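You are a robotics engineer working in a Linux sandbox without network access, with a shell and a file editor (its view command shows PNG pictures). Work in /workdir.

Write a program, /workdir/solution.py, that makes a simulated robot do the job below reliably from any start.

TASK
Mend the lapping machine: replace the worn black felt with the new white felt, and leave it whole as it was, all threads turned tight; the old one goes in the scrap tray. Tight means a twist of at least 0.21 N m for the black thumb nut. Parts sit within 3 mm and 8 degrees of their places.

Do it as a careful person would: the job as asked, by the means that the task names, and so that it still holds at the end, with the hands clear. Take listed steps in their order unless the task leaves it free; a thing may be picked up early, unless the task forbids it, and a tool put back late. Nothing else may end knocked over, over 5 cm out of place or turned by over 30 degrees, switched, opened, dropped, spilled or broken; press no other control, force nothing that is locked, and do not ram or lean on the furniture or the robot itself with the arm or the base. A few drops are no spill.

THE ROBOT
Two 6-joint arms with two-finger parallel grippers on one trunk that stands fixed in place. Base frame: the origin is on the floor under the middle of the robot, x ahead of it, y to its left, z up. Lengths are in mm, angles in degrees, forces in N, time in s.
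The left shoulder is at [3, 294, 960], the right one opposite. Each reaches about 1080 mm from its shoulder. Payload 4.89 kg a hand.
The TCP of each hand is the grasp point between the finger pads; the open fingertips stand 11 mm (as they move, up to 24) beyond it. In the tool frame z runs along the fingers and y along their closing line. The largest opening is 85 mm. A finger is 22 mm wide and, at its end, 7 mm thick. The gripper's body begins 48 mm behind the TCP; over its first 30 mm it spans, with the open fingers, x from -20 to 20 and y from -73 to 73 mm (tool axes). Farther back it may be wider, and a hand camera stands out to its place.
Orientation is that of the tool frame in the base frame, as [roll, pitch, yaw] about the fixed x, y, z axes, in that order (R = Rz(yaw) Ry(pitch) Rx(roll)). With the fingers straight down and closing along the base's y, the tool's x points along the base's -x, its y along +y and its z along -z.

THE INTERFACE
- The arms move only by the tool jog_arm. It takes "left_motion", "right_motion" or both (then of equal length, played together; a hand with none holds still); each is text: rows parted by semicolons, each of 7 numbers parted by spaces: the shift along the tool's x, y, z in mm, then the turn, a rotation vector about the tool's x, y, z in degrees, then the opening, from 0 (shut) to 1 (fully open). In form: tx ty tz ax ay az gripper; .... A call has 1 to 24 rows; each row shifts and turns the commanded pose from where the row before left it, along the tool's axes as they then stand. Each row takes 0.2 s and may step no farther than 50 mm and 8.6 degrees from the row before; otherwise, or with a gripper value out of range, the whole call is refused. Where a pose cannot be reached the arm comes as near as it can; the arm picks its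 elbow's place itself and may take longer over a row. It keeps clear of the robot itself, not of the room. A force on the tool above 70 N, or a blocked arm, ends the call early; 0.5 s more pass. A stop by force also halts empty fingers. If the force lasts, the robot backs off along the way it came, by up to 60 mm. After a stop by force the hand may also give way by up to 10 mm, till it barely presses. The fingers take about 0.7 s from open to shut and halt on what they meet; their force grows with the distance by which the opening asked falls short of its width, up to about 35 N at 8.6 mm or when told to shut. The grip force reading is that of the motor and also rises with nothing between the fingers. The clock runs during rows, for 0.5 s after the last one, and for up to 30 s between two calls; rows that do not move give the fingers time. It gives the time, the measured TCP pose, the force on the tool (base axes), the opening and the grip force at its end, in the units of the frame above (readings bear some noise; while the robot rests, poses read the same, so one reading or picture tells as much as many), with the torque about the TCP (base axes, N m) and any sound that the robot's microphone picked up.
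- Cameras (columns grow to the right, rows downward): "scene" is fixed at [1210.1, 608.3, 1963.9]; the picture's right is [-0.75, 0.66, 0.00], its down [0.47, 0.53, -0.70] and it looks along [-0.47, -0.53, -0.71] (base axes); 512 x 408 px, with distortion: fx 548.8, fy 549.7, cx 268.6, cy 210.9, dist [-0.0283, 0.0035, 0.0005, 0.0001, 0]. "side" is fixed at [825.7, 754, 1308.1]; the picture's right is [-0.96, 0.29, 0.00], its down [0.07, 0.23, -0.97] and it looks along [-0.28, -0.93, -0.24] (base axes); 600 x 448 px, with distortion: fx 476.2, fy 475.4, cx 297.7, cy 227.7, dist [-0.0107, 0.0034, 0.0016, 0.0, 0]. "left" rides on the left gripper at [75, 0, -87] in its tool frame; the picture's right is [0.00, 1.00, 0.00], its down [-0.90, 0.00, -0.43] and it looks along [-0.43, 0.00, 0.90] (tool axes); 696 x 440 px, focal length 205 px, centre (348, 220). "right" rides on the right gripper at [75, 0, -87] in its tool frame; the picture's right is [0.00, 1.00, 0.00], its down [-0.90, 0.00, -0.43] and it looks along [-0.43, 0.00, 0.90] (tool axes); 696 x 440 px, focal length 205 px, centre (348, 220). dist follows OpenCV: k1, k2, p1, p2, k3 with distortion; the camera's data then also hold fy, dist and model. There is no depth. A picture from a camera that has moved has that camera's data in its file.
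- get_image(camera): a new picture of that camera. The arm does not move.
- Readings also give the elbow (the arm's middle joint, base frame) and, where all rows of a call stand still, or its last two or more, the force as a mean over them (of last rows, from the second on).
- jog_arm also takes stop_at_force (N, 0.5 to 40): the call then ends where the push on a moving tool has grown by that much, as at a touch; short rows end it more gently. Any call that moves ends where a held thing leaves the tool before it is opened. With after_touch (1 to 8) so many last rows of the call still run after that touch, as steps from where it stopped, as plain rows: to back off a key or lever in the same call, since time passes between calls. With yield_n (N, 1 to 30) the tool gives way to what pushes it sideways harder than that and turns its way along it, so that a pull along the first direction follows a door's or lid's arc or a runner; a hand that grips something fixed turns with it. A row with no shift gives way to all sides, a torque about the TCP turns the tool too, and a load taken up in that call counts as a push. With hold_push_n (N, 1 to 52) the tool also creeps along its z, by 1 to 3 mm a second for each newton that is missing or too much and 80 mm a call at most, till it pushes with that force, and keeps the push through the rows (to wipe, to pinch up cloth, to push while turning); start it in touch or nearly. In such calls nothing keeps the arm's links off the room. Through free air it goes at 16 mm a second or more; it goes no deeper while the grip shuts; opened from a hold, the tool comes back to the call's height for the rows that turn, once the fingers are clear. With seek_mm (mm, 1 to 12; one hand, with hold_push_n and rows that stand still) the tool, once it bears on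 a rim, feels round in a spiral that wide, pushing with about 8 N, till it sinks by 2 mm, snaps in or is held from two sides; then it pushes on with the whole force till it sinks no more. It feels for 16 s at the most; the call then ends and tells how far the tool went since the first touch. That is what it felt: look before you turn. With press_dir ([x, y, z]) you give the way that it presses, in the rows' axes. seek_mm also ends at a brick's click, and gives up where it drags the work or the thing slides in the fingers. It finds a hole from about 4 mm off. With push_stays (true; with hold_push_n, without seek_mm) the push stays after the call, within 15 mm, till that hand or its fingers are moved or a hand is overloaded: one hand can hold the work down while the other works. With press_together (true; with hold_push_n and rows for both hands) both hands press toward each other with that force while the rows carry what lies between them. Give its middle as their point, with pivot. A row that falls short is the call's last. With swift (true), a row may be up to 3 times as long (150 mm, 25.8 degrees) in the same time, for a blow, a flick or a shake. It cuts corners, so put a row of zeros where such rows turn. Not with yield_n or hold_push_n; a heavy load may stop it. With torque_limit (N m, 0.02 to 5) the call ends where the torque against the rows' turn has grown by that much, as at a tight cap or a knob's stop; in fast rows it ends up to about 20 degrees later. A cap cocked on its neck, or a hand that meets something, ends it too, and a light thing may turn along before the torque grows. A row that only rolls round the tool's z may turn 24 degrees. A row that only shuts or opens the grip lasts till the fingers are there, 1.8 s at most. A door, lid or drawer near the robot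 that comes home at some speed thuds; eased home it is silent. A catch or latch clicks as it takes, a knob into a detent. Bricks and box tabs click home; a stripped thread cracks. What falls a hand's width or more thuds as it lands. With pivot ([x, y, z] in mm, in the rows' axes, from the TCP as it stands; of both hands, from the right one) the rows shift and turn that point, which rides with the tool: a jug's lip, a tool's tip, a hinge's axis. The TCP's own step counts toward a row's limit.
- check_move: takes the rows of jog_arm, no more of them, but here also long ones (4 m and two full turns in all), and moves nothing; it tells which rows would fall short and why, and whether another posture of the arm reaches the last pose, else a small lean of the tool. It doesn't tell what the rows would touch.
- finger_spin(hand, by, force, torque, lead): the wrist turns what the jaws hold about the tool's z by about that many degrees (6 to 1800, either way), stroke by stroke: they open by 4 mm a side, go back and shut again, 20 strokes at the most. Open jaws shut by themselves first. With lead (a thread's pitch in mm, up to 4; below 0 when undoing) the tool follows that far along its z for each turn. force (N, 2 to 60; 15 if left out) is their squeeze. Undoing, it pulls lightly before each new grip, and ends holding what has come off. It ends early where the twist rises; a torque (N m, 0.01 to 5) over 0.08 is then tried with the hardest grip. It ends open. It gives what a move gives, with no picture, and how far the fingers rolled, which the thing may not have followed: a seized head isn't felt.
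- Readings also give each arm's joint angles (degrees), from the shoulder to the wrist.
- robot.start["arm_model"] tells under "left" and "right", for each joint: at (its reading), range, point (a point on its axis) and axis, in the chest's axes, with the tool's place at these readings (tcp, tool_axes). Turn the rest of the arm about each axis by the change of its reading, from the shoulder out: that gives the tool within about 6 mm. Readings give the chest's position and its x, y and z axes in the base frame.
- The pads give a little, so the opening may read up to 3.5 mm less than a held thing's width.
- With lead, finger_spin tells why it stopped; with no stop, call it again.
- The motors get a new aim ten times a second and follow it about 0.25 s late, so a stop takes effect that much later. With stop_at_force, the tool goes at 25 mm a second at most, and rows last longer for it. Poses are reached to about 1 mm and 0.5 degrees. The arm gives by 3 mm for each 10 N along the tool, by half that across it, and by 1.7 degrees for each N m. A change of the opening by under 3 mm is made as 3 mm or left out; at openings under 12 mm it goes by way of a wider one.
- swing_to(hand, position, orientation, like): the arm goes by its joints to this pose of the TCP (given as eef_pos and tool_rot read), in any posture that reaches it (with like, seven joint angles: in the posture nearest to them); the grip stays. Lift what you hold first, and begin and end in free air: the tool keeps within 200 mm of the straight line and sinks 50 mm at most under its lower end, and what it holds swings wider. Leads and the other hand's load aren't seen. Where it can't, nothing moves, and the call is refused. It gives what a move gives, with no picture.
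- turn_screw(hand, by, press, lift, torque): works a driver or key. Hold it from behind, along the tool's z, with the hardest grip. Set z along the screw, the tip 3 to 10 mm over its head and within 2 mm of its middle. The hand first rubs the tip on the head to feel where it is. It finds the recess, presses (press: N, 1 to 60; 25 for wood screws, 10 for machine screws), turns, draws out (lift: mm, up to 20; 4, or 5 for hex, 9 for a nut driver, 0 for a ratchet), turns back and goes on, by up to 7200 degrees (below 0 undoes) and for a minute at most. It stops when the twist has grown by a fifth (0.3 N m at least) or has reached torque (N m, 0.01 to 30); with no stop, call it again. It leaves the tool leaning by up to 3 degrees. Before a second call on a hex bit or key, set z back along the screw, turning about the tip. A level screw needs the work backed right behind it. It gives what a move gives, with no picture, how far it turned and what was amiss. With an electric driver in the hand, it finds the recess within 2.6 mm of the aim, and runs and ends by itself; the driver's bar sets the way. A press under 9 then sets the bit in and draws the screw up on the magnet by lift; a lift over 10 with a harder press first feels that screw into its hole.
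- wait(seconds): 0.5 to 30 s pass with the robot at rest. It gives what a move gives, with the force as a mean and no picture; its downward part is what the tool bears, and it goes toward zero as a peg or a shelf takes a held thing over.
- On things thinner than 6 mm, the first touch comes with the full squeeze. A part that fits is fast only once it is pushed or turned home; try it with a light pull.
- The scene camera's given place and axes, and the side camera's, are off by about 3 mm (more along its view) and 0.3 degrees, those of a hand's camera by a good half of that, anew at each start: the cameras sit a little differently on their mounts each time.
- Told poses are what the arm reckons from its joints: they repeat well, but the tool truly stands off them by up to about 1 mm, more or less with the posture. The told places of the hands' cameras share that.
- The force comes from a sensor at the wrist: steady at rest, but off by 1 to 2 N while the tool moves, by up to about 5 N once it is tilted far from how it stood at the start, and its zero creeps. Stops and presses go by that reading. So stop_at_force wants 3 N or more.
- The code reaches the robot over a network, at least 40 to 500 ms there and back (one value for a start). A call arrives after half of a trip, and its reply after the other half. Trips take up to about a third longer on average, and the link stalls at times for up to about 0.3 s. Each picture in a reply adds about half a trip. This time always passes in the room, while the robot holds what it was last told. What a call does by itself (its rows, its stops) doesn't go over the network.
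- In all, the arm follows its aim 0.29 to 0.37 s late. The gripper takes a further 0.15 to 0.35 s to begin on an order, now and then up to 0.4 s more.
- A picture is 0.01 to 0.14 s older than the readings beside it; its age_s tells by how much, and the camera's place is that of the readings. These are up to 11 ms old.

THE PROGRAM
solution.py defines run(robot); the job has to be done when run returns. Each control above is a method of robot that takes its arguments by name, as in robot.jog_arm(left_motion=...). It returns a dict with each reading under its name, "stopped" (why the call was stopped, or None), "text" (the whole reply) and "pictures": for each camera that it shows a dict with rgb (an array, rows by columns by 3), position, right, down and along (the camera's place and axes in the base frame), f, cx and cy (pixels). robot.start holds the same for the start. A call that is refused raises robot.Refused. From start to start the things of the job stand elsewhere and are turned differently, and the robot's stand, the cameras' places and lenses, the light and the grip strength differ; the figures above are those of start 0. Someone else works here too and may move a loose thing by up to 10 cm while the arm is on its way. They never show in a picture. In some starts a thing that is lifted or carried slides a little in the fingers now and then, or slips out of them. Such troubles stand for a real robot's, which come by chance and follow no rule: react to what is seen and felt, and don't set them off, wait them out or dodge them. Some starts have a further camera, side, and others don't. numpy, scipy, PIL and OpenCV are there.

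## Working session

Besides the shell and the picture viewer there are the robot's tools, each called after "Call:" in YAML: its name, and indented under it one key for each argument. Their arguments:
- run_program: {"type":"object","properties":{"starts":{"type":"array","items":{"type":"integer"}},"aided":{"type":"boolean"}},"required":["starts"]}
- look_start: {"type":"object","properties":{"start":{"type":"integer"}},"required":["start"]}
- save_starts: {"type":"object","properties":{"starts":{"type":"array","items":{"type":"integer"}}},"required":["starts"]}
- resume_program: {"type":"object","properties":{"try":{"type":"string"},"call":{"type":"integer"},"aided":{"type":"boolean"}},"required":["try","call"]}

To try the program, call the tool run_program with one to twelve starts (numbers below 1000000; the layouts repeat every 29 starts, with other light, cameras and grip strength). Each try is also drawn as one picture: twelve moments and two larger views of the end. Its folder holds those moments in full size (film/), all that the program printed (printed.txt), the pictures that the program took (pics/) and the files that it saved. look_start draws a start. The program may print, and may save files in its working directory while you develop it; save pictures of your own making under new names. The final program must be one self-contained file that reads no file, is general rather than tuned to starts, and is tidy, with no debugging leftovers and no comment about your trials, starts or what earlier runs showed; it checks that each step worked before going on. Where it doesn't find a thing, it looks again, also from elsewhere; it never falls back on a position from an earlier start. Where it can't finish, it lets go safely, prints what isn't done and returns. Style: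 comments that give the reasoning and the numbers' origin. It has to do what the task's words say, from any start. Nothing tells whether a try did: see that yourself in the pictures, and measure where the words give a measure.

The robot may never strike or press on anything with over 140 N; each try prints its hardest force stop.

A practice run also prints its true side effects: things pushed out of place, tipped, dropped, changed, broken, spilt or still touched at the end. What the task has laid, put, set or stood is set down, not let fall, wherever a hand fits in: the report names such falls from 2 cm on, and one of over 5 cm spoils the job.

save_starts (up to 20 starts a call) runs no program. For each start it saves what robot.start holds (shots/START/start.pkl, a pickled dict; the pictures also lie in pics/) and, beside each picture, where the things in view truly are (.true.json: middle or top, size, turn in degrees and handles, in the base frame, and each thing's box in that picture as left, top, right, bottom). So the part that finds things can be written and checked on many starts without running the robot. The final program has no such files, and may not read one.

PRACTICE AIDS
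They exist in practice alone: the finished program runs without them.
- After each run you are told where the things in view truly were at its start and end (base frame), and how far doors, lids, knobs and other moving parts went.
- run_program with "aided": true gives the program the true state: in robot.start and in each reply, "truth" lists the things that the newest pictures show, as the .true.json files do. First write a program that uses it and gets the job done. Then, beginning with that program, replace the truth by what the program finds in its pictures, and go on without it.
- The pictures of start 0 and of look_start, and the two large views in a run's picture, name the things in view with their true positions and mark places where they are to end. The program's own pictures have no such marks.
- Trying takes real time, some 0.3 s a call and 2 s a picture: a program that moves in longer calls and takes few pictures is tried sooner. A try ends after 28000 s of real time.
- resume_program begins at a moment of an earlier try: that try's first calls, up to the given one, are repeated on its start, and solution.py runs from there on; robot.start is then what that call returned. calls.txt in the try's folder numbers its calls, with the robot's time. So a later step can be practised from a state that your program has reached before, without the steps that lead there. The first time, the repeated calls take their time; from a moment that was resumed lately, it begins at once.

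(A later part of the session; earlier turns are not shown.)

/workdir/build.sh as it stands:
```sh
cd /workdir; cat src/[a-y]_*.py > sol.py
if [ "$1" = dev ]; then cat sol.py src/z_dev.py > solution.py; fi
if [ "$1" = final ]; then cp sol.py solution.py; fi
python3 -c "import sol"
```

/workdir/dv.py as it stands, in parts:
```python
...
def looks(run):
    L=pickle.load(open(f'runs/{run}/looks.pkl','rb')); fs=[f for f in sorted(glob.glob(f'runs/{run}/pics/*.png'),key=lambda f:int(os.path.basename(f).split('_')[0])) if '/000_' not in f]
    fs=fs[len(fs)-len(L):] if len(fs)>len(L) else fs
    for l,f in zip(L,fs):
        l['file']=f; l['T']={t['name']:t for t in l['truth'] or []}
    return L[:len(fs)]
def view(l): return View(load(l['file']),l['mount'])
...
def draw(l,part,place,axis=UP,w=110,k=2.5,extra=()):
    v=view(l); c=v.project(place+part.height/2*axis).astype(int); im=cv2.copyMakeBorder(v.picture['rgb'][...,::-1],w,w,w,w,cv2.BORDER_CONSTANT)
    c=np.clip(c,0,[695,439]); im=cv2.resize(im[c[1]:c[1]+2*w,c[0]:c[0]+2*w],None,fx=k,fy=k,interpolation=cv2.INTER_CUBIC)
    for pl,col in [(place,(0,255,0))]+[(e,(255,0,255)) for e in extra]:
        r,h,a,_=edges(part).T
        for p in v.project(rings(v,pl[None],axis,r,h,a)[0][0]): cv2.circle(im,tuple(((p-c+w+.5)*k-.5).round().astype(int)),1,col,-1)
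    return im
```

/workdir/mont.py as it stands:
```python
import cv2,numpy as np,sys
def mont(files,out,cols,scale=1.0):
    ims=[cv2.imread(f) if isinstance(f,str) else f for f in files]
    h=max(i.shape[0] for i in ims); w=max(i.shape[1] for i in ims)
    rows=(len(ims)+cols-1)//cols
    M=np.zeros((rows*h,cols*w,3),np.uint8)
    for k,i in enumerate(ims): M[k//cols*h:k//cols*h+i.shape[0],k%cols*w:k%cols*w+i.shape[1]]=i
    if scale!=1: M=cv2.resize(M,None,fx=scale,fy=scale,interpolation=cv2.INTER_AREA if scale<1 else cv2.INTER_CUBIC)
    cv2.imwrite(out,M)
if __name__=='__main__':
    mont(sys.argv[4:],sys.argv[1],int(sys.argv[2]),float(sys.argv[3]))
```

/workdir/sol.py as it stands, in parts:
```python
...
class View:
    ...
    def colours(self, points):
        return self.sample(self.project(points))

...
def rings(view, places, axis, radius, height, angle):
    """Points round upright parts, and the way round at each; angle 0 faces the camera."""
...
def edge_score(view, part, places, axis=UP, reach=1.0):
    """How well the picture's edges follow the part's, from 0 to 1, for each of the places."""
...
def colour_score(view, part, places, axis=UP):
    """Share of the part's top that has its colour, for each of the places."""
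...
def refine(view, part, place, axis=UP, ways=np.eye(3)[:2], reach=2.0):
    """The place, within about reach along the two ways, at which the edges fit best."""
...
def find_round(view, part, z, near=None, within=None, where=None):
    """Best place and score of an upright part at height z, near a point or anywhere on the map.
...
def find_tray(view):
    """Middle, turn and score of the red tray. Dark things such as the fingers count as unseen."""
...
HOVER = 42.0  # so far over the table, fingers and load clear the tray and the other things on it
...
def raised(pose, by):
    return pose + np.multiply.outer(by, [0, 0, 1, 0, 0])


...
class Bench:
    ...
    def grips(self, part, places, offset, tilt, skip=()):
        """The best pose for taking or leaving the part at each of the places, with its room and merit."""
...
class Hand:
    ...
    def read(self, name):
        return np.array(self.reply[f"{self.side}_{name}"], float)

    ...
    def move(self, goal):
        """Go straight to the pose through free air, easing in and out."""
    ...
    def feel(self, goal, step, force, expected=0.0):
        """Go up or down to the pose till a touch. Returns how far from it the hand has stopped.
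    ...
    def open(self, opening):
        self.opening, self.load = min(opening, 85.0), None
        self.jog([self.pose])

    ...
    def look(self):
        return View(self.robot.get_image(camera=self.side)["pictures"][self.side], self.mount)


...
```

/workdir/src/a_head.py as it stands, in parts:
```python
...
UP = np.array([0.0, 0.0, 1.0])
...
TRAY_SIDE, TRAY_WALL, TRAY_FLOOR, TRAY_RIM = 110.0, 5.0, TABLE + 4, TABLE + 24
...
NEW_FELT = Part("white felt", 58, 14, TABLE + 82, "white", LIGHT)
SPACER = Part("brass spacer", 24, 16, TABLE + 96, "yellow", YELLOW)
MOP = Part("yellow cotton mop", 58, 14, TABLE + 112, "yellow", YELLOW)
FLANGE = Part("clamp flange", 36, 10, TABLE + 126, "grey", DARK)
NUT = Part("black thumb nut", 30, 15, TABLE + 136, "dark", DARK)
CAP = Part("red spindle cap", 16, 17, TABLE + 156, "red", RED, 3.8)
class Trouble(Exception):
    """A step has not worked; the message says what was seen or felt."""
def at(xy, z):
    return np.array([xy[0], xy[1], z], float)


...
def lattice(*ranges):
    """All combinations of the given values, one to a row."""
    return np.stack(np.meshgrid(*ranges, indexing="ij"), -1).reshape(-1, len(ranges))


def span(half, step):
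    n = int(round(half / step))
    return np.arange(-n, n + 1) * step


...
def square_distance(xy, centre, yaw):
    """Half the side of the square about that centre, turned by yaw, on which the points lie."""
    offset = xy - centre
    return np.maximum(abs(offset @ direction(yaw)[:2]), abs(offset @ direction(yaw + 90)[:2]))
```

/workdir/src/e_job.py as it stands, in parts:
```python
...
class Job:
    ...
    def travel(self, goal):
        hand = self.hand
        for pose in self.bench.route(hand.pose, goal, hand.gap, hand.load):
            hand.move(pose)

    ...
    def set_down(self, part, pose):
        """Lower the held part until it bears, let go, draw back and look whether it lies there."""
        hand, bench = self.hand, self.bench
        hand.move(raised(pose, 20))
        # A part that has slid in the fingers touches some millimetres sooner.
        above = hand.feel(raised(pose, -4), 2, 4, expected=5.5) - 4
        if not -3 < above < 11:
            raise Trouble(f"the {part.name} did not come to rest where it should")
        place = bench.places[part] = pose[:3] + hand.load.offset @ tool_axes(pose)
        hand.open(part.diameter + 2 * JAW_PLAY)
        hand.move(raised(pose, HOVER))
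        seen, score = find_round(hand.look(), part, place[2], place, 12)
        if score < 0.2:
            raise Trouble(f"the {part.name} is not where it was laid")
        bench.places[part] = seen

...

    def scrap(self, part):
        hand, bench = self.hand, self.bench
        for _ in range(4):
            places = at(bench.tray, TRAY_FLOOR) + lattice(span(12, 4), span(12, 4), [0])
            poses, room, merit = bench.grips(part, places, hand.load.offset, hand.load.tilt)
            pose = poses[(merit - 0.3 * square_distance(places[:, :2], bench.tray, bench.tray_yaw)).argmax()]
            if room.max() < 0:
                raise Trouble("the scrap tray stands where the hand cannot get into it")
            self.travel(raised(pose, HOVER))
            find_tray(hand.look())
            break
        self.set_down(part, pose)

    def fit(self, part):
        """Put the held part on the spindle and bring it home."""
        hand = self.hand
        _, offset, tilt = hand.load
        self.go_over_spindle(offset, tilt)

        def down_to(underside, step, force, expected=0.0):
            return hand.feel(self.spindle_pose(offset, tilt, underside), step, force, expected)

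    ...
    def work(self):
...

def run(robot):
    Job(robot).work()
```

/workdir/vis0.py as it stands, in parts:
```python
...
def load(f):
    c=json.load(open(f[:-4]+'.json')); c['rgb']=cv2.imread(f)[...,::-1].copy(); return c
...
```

```bash
cd /workdir && cat > t9.py <<'E'
from dv import *
for run in ['013_start0','014_start1','014_start2','014_start4','014_start5','014_start6']:
    L=looks(run)
    fits=[l for l in L if l['who'][-3:-2]==['fit'] or ('fit' in l['who'] and 'go_over_spindle' not in l['who'])]
    out=[]
    for l,p in zip(fits,(NEW_FELT,SPACER,MOP,FLANGE,NUT,CAP)):
        v=view(l); s=l['spindle']
        r=[find_round(v,p,p.seat+dz,s,0.1) for dz in (0,)]
        pl,sc=r[0]
        out.append('%s %.2f %s'%(p.name.split()[-1],sc,None if pl is None else np.round(np.linalg.norm(pl[:2]-s),1)))
    print(run,len(fits),out)
E
python3 t9.py; awk '/^> screw_down/{f=1} /^> bring cap fit/{f=0} f' runs/014_start1/log.txt | cut -c1-170 | grep -E "torque_limit|Mz 0.[1-9]|r1  " | tail -42
```

```text
013_start0 0 []
014_start1 12 ['felt 0.00 None', 'spacer 0.00 None', 'mop 0.00 None', 'flange 0.00 None', 'nut 0.00 None', 'cap 0.00 None']
014_start2 12 ['felt 0.18 2.7', 'spacer 0.00 None', 'mop 0.00 None', 'flange 0.00 None', 'nut 0.00 None', 'cap 0.00 None']
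014_start4 12 ['felt 0.00 None', 'spacer 0.00 None', 'mop 0.00 None', 'flange 0.00 None', 'nut 0.00 None', 'cap 0.00 None']
014_start5 12 ['felt 0.00 None', 'spacer 0.00 None', 'mop 0.00 None', 'flange 0.00 None', 'nut 0.00 None', 'cap 0.00 None']
014_start6 14 ['felt 0.00 None', 'spacer 0.00 None', 'mop 0.00 None', 'flange 0.00 None', 'nut 0.00 None', 'cap 0.00 None']
   #248 t550 r14 {'torque_limit': 0.1} [702.2, -188.2, 1107.3] j6 160 F [-0.3, 1.7, 3.4] Mz 0.03 w 29.3  
   #249 t552 r1  [702.4, -189.2, 1105.6] j6 160 F [0.0, -0.2, 0.0] Mz 0.0 w 44.4  
   #251 t557 r1  [701.3, -189.1, 1106.8] j6 -160 F [-0.1, 0.1, 0.5] Mz 0.01 w 44.4  
   #252 t559 r1  [701.3, -189.5, 1106.9] j6 -160 F [-0.4, -2.2, 0.7] Mz 0.02 w 29.5  
   #253 t563 r14 {'torque_limit': 0.1} [701.1, -188.7, 1105.8] j6 160 F [0.2, -0.4, 0.0] Mz 0.03 w 29.5  
   #254 t565 r1  [701.1, -188.8, 1105.8] j6 160 F [-0.3, -0.4, -0.1] Mz 0.0 w 44.0  
   #256 t570 r1  [700.3, -189.1, 1106.0] j6 -160 F [-0.4, 0.0, -0.2] Mz 0.0 w 44.0  
   #257 t572 r1  [700.3, -189.3, 1106.1] j6 -160 F [-0.5, -0.8, 0.4] Mz 0.0 w 30.0  
   #258 t577 r14 {'torque_limit': 0.1} [700.3, -189.2, 1105.0] j6 160 F [-0.2, -0.1, 0.5] Mz 0.03 w 30.0  
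   #259 t579 r1  [700.3, -189.2, 1105.0] j6 160 F [-0.3, 0.0, 0.2] Mz 0.01 w 44.4  
   #261 t584 r1  [700.6, -189.2, 1104.9] j6 -160 F [-0.1, -0.8, 0.5] Mz 0.01 w 44.4  
   #262 t586 r1  [700.5, -189.3, 1105.0] j6 -160 F [0.1, -1.0, 1.2] Mz 0.0 w 30.0  
   #263 t591 r14 {'torque_limit': 0.1} [700.5, -189.2, 1103.8] j6 160 F [0.1, -0.1, 0.4] Mz 0.03 w 30.0  
   #264 t592 r1  [700.5, -189.2, 1103.8] j6 160 F [0.0, -0.2, 0.6] Mz 0.0 w 44.4  
   #266 t598 r1  [700.5, -189.2, 1103.4] j6 -160 F [0.6, -1.2, 0.0] Mz 0.0 w 44.4  
   #267 t600 r1  [700.5, -189.3, 1103.5] j6 -160 F [0.3, -1.6, 0.8] Mz -0.01 w 29.5  
   #268 t604 r14 {'torque_limit': 0.1} [700.5, -188.9, 1102.1] j6 160 F [-0.2, -0.3, 0.1] Mz 0.04 w 29.5  
   #269 t606 r1  [700.5, -188.9, 1102.1] j6 160 F [-0.1, 0.0, 0.0] Mz 0.0 w 44.0  
   #271 t611 r1  [700.2, -188.4, 1102.3] j6 -160 F [0.0, -0.9, 0.4] Mz 0.0 w 44.0  
   #272 t613 r1  [699.9, -189.1, 1102.7] j6 -160 F [-1.0, -3.4, 0.7] Mz 0.0 w 29.3  
   #273 t617 r14 {'torque_limit': 0.1} [700.0, -189.5, 1101.2] j6 160 F [0.4, -3.4, 0.2] Mz 0.02 w 29.3  
   #274 t620 r1  [699.9, -189.0, 1101.2] j6 160 F [0.3, -0.1, 0.4] Mz -0.01 w 44.0  
   #276 t625 r1  [699.7, -189.0, 1101.3] j6 -160 F [0.2, -0.2, 0.4] Mz 0.0 w 44.4  
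   #277 t627 r1  [699.7, -189.3, 1101.4] j6 -160 F [0.1, -1.5, 0.5] Mz -0.01 w 29.5  
   #278 t631 r14 {'torque_limit': 0.1} [700.1, -189.1, 1100.7] j6 84 F [0.4, 1.6, 0.5] Mz -0.03 w 29.3 stopped in row 13 (right hand): the torque grew by the amount asked
   #279 t633 r1  [700.4, -189.9, 1101.2] j6 79 F [-0.1, -1.0, 0.2] Mz 0.0 w 44.4  
   #281 t637 r1  [700.5, -189.9, 1101.3] j6 -65 F [-0.3, -0.5, 0.6] Mz 0.0 w 44.4  
   #282 t638 r1  [700.2, -189.9, 1101.4] j6 -65 F [-1.5, 0.0, 0.9] Mz 0.0 w 30.0  
   #283 t640 r1  [700.2, -189.8, 1101.3] j6 -62 F [-3.3, -1.1, 0.1] Mz 0.09 w 30.0  
   #284 t641 r1  [700.2, -189.8, 1101.3] j6 -59 F [-3.9, -0.7, 0.4] Mz 0.11 w 30.0  
   #285 t642 r1  [700.1, -189.8, 1101.3] j6 -56 F [-3.3, -0.6, 0.3] Mz 0.12 w 30.0  
   #286 t643 r1  [700.1, -189.8, 1101.3] j6 -53 F [-3.6, -0.7, -0.5] Mz 0.14 w 30.0  
   #287 t645 r1  [700.1, -189.8, 1101.3] j6 -50 F [-3.9, -0.4, 0.4] Mz 0.16 w 30.0  
   #288 t646 r1  [700.0, -189.8, 1101.3] j6 -48 F [-4.5, -0.5, 0.5] Mz 0.18 w 30.0  
   #289 t647 r1  [700.0, -189.7, 1101.3] j6 -44 F [-4.0, -0.6, 0.8] Mz 0.24 w 30.0  
   #290 t648 r1  [700.0, -189.7, 1101.3] j6 -41 F [-3.7, -1.1, 0.1] Mz 0.27 w 30.0  
   #291 t650 r1  [700.0, -189.7, 1101.3] j6 -39 F [-3.6, -0.9, 0.2] Mz 0.26 w 30.0  
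   #292 t651 r1  [700.1, -189.4, 1101.0] j6 -36 F [-3.6, 0.2, 0.2] Mz 0.27 w 29.5  
   #293 t652 r1  [699.8, -189.7, 1101.0] j6 -32 F [-1.9, 0.2, -0.1] Mz 0.24 w 29.5  
   #294 t654 r1  [700.0, -189.5, 1101.0] j6 -30 F [-0.4, 2.2, 0.8] Mz 0.31 w 29.3  
   #295 t655 r1  [699.9, -189.6, 1101.0] j6 -27 F [-1.3, 0.5, 0.0] Mz 0.36 w 29.3  
   #296 t657 r1  [699.9, -189.6, 1101.0] j6 -26 F [-0.4, -0.1, -0.3] Mz 0.01 w 44.0  
```

```bash
cd /workdir && cat > t9.py <<'E'
from dv import *
ims=[]
for run in ['014_start1','014_start2','014_start4','014_start5','014_start6']:
    L=looks(run)
    fits=[l for l in L if 'fit' in l['who'] and l['load'] is None]
    out=[]
    for l,p in zip(fits,(NEW_FELT,SPACER,MOP,FLANGE,NUT,CAP)):
        v=view(l); s=l['spindle']
        pl,sc=refine(v,p,at(s,p.seat))
        out.append('%s %.2f %s'%(p.name.split()[-1],sc,None if pl is None else np.round(np.linalg.norm(pl[:2]-s),1)))
        if run[-1] in '15': ims.append(draw(l,p,pl,w=80,k=2))
    print(run,len(fits),out)
mont(ims,'v/a.png',6)
E
python3 t9.py
```

```text
014_start1 6 ['felt 0.56 1.2', 'spacer 0.32 1.0', 'mop 0.63 1.8', 'flange 0.47 0.9', 'nut 0.42 1.1', 'cap 0.66 1.4']
014_start2 6 ['felt 0.62 0.6', 'spacer 0.22 0.9', 'mop 0.63 1.5', 'flange 0.48 1.2', 'nut 0.48 1.4', 'cap 0.66 1.6']
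014_start4 6 ['felt 0.62 2.1', 'spacer 0.29 0.7', 'mop 0.64 0.6', 'flange 0.49 0.5', 'nut 0.57 1.4', 'cap 0.68 0.4']
014_start5 6 ['felt 0.62 1.0', 'spacer 0.37 0.6', 'mop 0.60 0.7', 'flange 0.49 1.3', 'nut 0.48 1.1', 'cap 0.68 0.5']
014_start6 6 ['felt 0.55 0.9', 'spacer 0.26 0.8', 'mop 0.63 0.4', 'flange 0.46 0.2', 'nut 0.52 1.5', 'cap 0.66 0.7']
```

View /workdir/v/a.png

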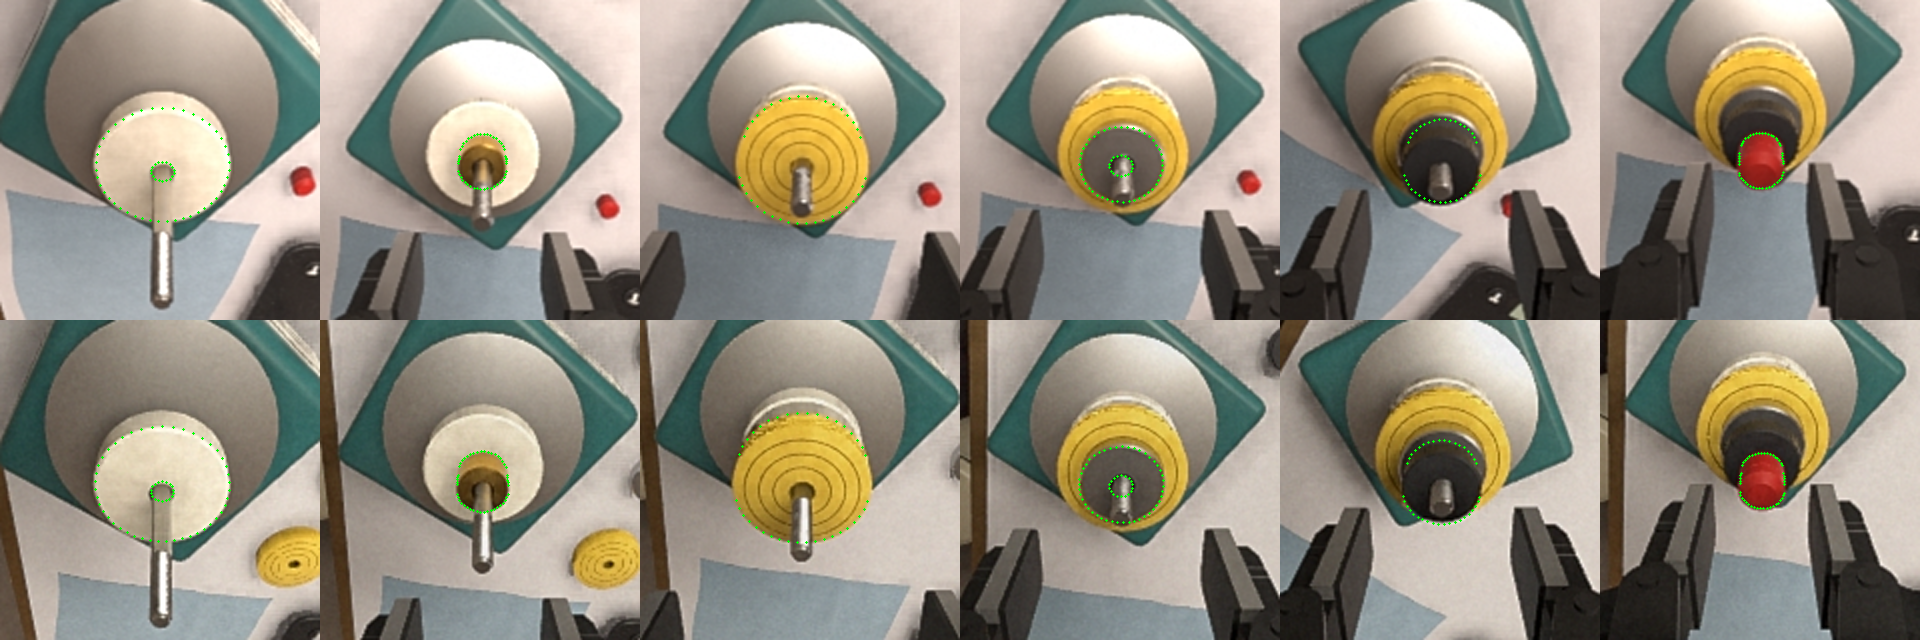

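```bash
cd /workdir && grep -h "find_round spacer" runs/01[34]_start*/log.txt | cut -c1-120; cat > t10.py <<'E'
from dv import *
ims=[]
for run in ['014_start1','014_start2','014_start4','014_start5','014_start6','014_start8','013_start0']:
    L=looks(run)
    for l in L:
        t=l['T'].get('brass spacer')
        if not t or l['load'] and 'spacer' in l['load'][0]: continue
        pl=np.array(t['centre'])-8*UP
        v=view(l)
        if pl[2]>1000 and l['T'].get('yellow cotton mop',{'centre':[0,0,0]})['centre'][2]>1000 and np.linalg.norm(np.subtract(l['T']['yellow cotton mop']['centre'],pl)[:2])<10: continue
        p,sc=refine(v,SPACER,pl)
        e=edge_score(v,SPACER,p[None])[0]; c=colour_score(v,SPACER,p[None])[0]
        face=v.colours(rings(v,p[None],UP,9,16,np.arange(0,360,30.))[0])[0]
        d=np.linalg.norm(v.eye-pl)
        if d<330 and np.isfinite(face).all(): print(run[4:],l['n'],'z%d d%d'%(pl[2],d),'e%.2f c%.2f'%(e,c),np.array2string(np.median(face,0),precision=2))
E
python3 t10.py | awk 'NR%2==0' | head -60
```

```text
  = find_round spacer 940.00 [729.   79.9 940. ] 12 -> ([729.7  79.9 940. ] 0.50) (0.0s)
  = find_round spacer 940.00 [ 740.2 -230.   940. ] 12 -> ([ 739.5 -231.   940. ] 0.54) (0.0s)
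  = find_round spacer 940.00 [ 740.2 -230.   940. ] 12 -> ([ 739.5 -230.9  940. ] 0.54) (0.0s)
  = find_round spacer 940.00 [860.48 -49.73 940.  ] 12 -> ([860.78 -49.53 940.  ] 0.55) (0.0s)
  = find_round spacer 940.00 [860.48 -49.73 940.  ] 12 -> ([860.68 -49.23 940.  ] 0.55) (0.0s)
  = find_round spacer 940.00 [ 600. -270.  940.] 12 -> ([ 600.6 -269.9  940. ] 0.50) (0.0s)
  = find_round spacer 940.00 [ 600.6 -269.9  940. ] 12 -> ([ 600.7 -269.9  940. ] 0.50) (0.0s)
  = find_round spacer 940.00 [ 660. -170.  940.] 12 -> ([ 661.5 -169.5  940. ] 0.43) (0.0s)
  = find_round spacer 940.00 [ 661.5 -169.5  940. ] 12 -> ([ 661.6 -169.5  940. ] 0.43) (0.0s)
  = find_round spacer 940.00 [680. -70. 940.] 12 -> ([679.1 -70.7 940. ] 0.55) (0.0s)
  = find_round spacer 940.00 [679.1 -70.7 940. ] 12 -> ([679.3 -70.3 940. ] 0.56) (0.0s)
  = find_round spacer 940.00 [850.  10. 940.] 12 -> ([849.7   9.4 940. ] 0.55) (0.0s)
  = find_round spacer 940.00 [849.7   9.4 940. ] 12 -> ([849.5   9.6 940. ] 0.54) (0.0s)
  = find_round spacer 940.00 [670. -60. 940.] 12 -> ([670.9 -60.3 940. ] 0.49) (0.0s)
  = find_round spacer 940.00 [670.9 -60.3 940. ] 12 -> ([671.1 -60.1 940. ] 0.49) (0.0s)
  = find_round spacer 940.00 -> ([ 817.5 -178.8  940. ] 0.22) (0.1s)
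  = find_round spacer 944.00 -> (None 0.00) (0.0s)
  = find_round spacer 1004.00 -> ([ 764.5 -150.2 1004. ] 0.20) (0.0s)
  = find_round spacer 940.00 -> ([816.5 286.  940. ] 0.41) (0.1s)
  = find_round spacer 944.00 -> (None 0.00) (0.0s)
  = find_round spacer 1004.00 -> ([ 778.2 -164.4 1004. ] 0.28) (0.0s)
  = find_round spacer 940.00 -> ([ 808.5 -189.9  940. ] 0.23) (0.1s)
  = find_round spacer 944.00 -> (None 0.00) (0.0s)
  = find_round spacer 1004.00 -> ([ 764.2 -150.5 1004. ] 0.20) (0.0s)
  = find_round spacer 940.00 -> ([816.5 286.2 940. ] 0.41) (0.1s)
  = find_round spacer 944.00 -> (None 0.00) (0.0s)
  = find_round spacer 1004.00 -> ([ 778.6 -165.  1004. ] 0.28) (0.0s)
  = find_round spacer 940.00 -> ([ 809.2 -190.   940. ] 0.24) (0.1s)
  = find_round spacer 944.00 -> (None 0.00) (0.0s)
  = find_round spacer 1004.00 -> ([ 762.5 -149.9 1004. ] 0.22) (0.0s)
  = find_round spacer 940.00 -> ([816.5 285.6 940. ] 0.40) (0.1s)
  = find_round spacer 944.00 -> (None 0.00) (0.0s)
  = find_round spacer 1004.00 -> ([ 778.7 -166.2 1004. ] 0.28) (0.0s)
  = find_round spacer 940.00 -> ([ 808.5 -190.6  940. ] 0.25) (0.0s)
  = find_round spacer 944.00 -> (None 0.00) (0.0s)
  = find_round spacer 1004.00 -> ([ 760.5 -147.1 1004. ] 0.22) (0.0s)
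  = find_round spacer 940.00 -> ([816.5 286.1 940. ] 0.41) (0.1s)
  = find_round spacer 944.00 -> (None 0.00) (0.0s)
  = find_round spacer 1004.00 -> ([ 778.4 -165.5 1004. ] 0.23) (0.0s)
start1 143 z940 d175 e0.50 c1.00 [0.36 0.27 0.1 ]
start1 193 z1036 d215 e0.39 c0.75 [0.44 0.33 0.16]
start2 142 z940 d174 e0.43 c1.00 [0.3  0.22 0.09]
start2 167 z940 d276 e0.41 c1.00 [0.28 0.2  0.08]
start2 178 z940 d173 e0.43 c1.00 [0.3  0.23 0.1 ]
start4 135 z1036 d219 e0.35 c0.92 [0.39 0.31 0.17]
start4 150 z940 d295 e0.50 c1.00 [0.47 0.37 0.17]
start4 171 z940 d294 e0.51 c1.00 [0.46 0.36 0.17]
start4 182 z940 d179 e0.56 c1.00 [0.45 0.34 0.15]
start5 133 z1036 d206 e0.36 c1.00 [0.38 0.29 0.12]
start5 155 z940 d208 e0.51 c1.00 [0.46 0.34 0.16]
start5 163 z940 d228 e0.52 c0.75 [0.38 0.3  0.19]
start5 193 z1036 d205 e0.45 c0.83 [0.41 0.31 0.15]
start6 144 z940 d175 e0.49 c1.00 [0.44 0.34 0.15]
start6 180 z940 d175 e0.49 c1.00 [0.44 0.33 0.15]
start8 134 z1036 d216 e0.36 c0.75 [0.38 0.31 0.16]
start8 146 z1036 d273 e0.33 c0.75 [0.39 0.3  0.14]
start8 154 z1036 d273 e0.35 c0.75 [0.38 0.29 0.14]
start0 207 z940 d177 e0.50 c1.00 [0.38 0.29 0.12]
```

```bash
cd /workdir && python3 - <<'E'
import re
p='src/e_job.py'; s=open(p).read()
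old=s[s.index('    def scrap(self, part):'):s.index('    def fit(self, part):')]
new='''    def scrap(self, part):
        hand, bench = self.hand, self.bench
        for _ in range(4):
            places = at(bench.tray, TRAY_FLOOR) + lattice(span(12, 4), span(12, 4), [0])
            poses, room, merit = bench.grips(part, places, hand.load.offset, hand.load.tilt)
            if room.max() < 0:
                raise Trouble("the scrap tray stands where the hand cannot get into it")
            pose = poses[(merit - 0.3 * square_distance(places[:, :2], bench.tray, bench.tray_yaw)).argmax()]
            self.travel(raised(pose, HOVER))
            # The load hides some of the tray, so it scores less than from afar.
            tray, yaw, score = find_tray(hand.look())
            if score < 0.45:
                raise Trouble("the scrap tray is not where it was")
            if np.linalg.norm(tray - bench.tray) < 9:
                return self.set_down(part, pose)
            bench.tray, bench.tray_yaw = tray, yaw
        raise Trouble("the scrap tray does not stay in its place")

'''
s=s.replace(old,new)
s=s.replace('''        hand.move(raised(pose, 20))
        # A part that has slid in the fingers touches some millimetres sooner.
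''','''        # A part that has slid in the fingers touches some millimetres sooner.
''')
s=s.replace('''        above = hand.feel(raised(pose, -4), 2, 4, expected=5.5) - 4
''','''        if not hand.feel(raised(pose, 14), 5, 6):
            hand.feel(raised(pose, -4), 2, 4, expected=5.5)
        above = hand.pose[2] - pose[2]
''')
s=s.replace('''def run(robot):
    Job(robot).work()''','''def run(robot):
    job = Job(robot)
    try:
        job.work()
    except (Trouble, robot.Refused) as trouble:
        print(f"Stopped: {trouble}")''')
open(p,'w').write(s)
E
sh build.sh dev; tail -5 src/e_job.py
```

```text
    job = Job(robot)
    try:
        job.work()
    except (Trouble, robot.Refused) as trouble:
        print(f"Stopped: {trouble}")
```

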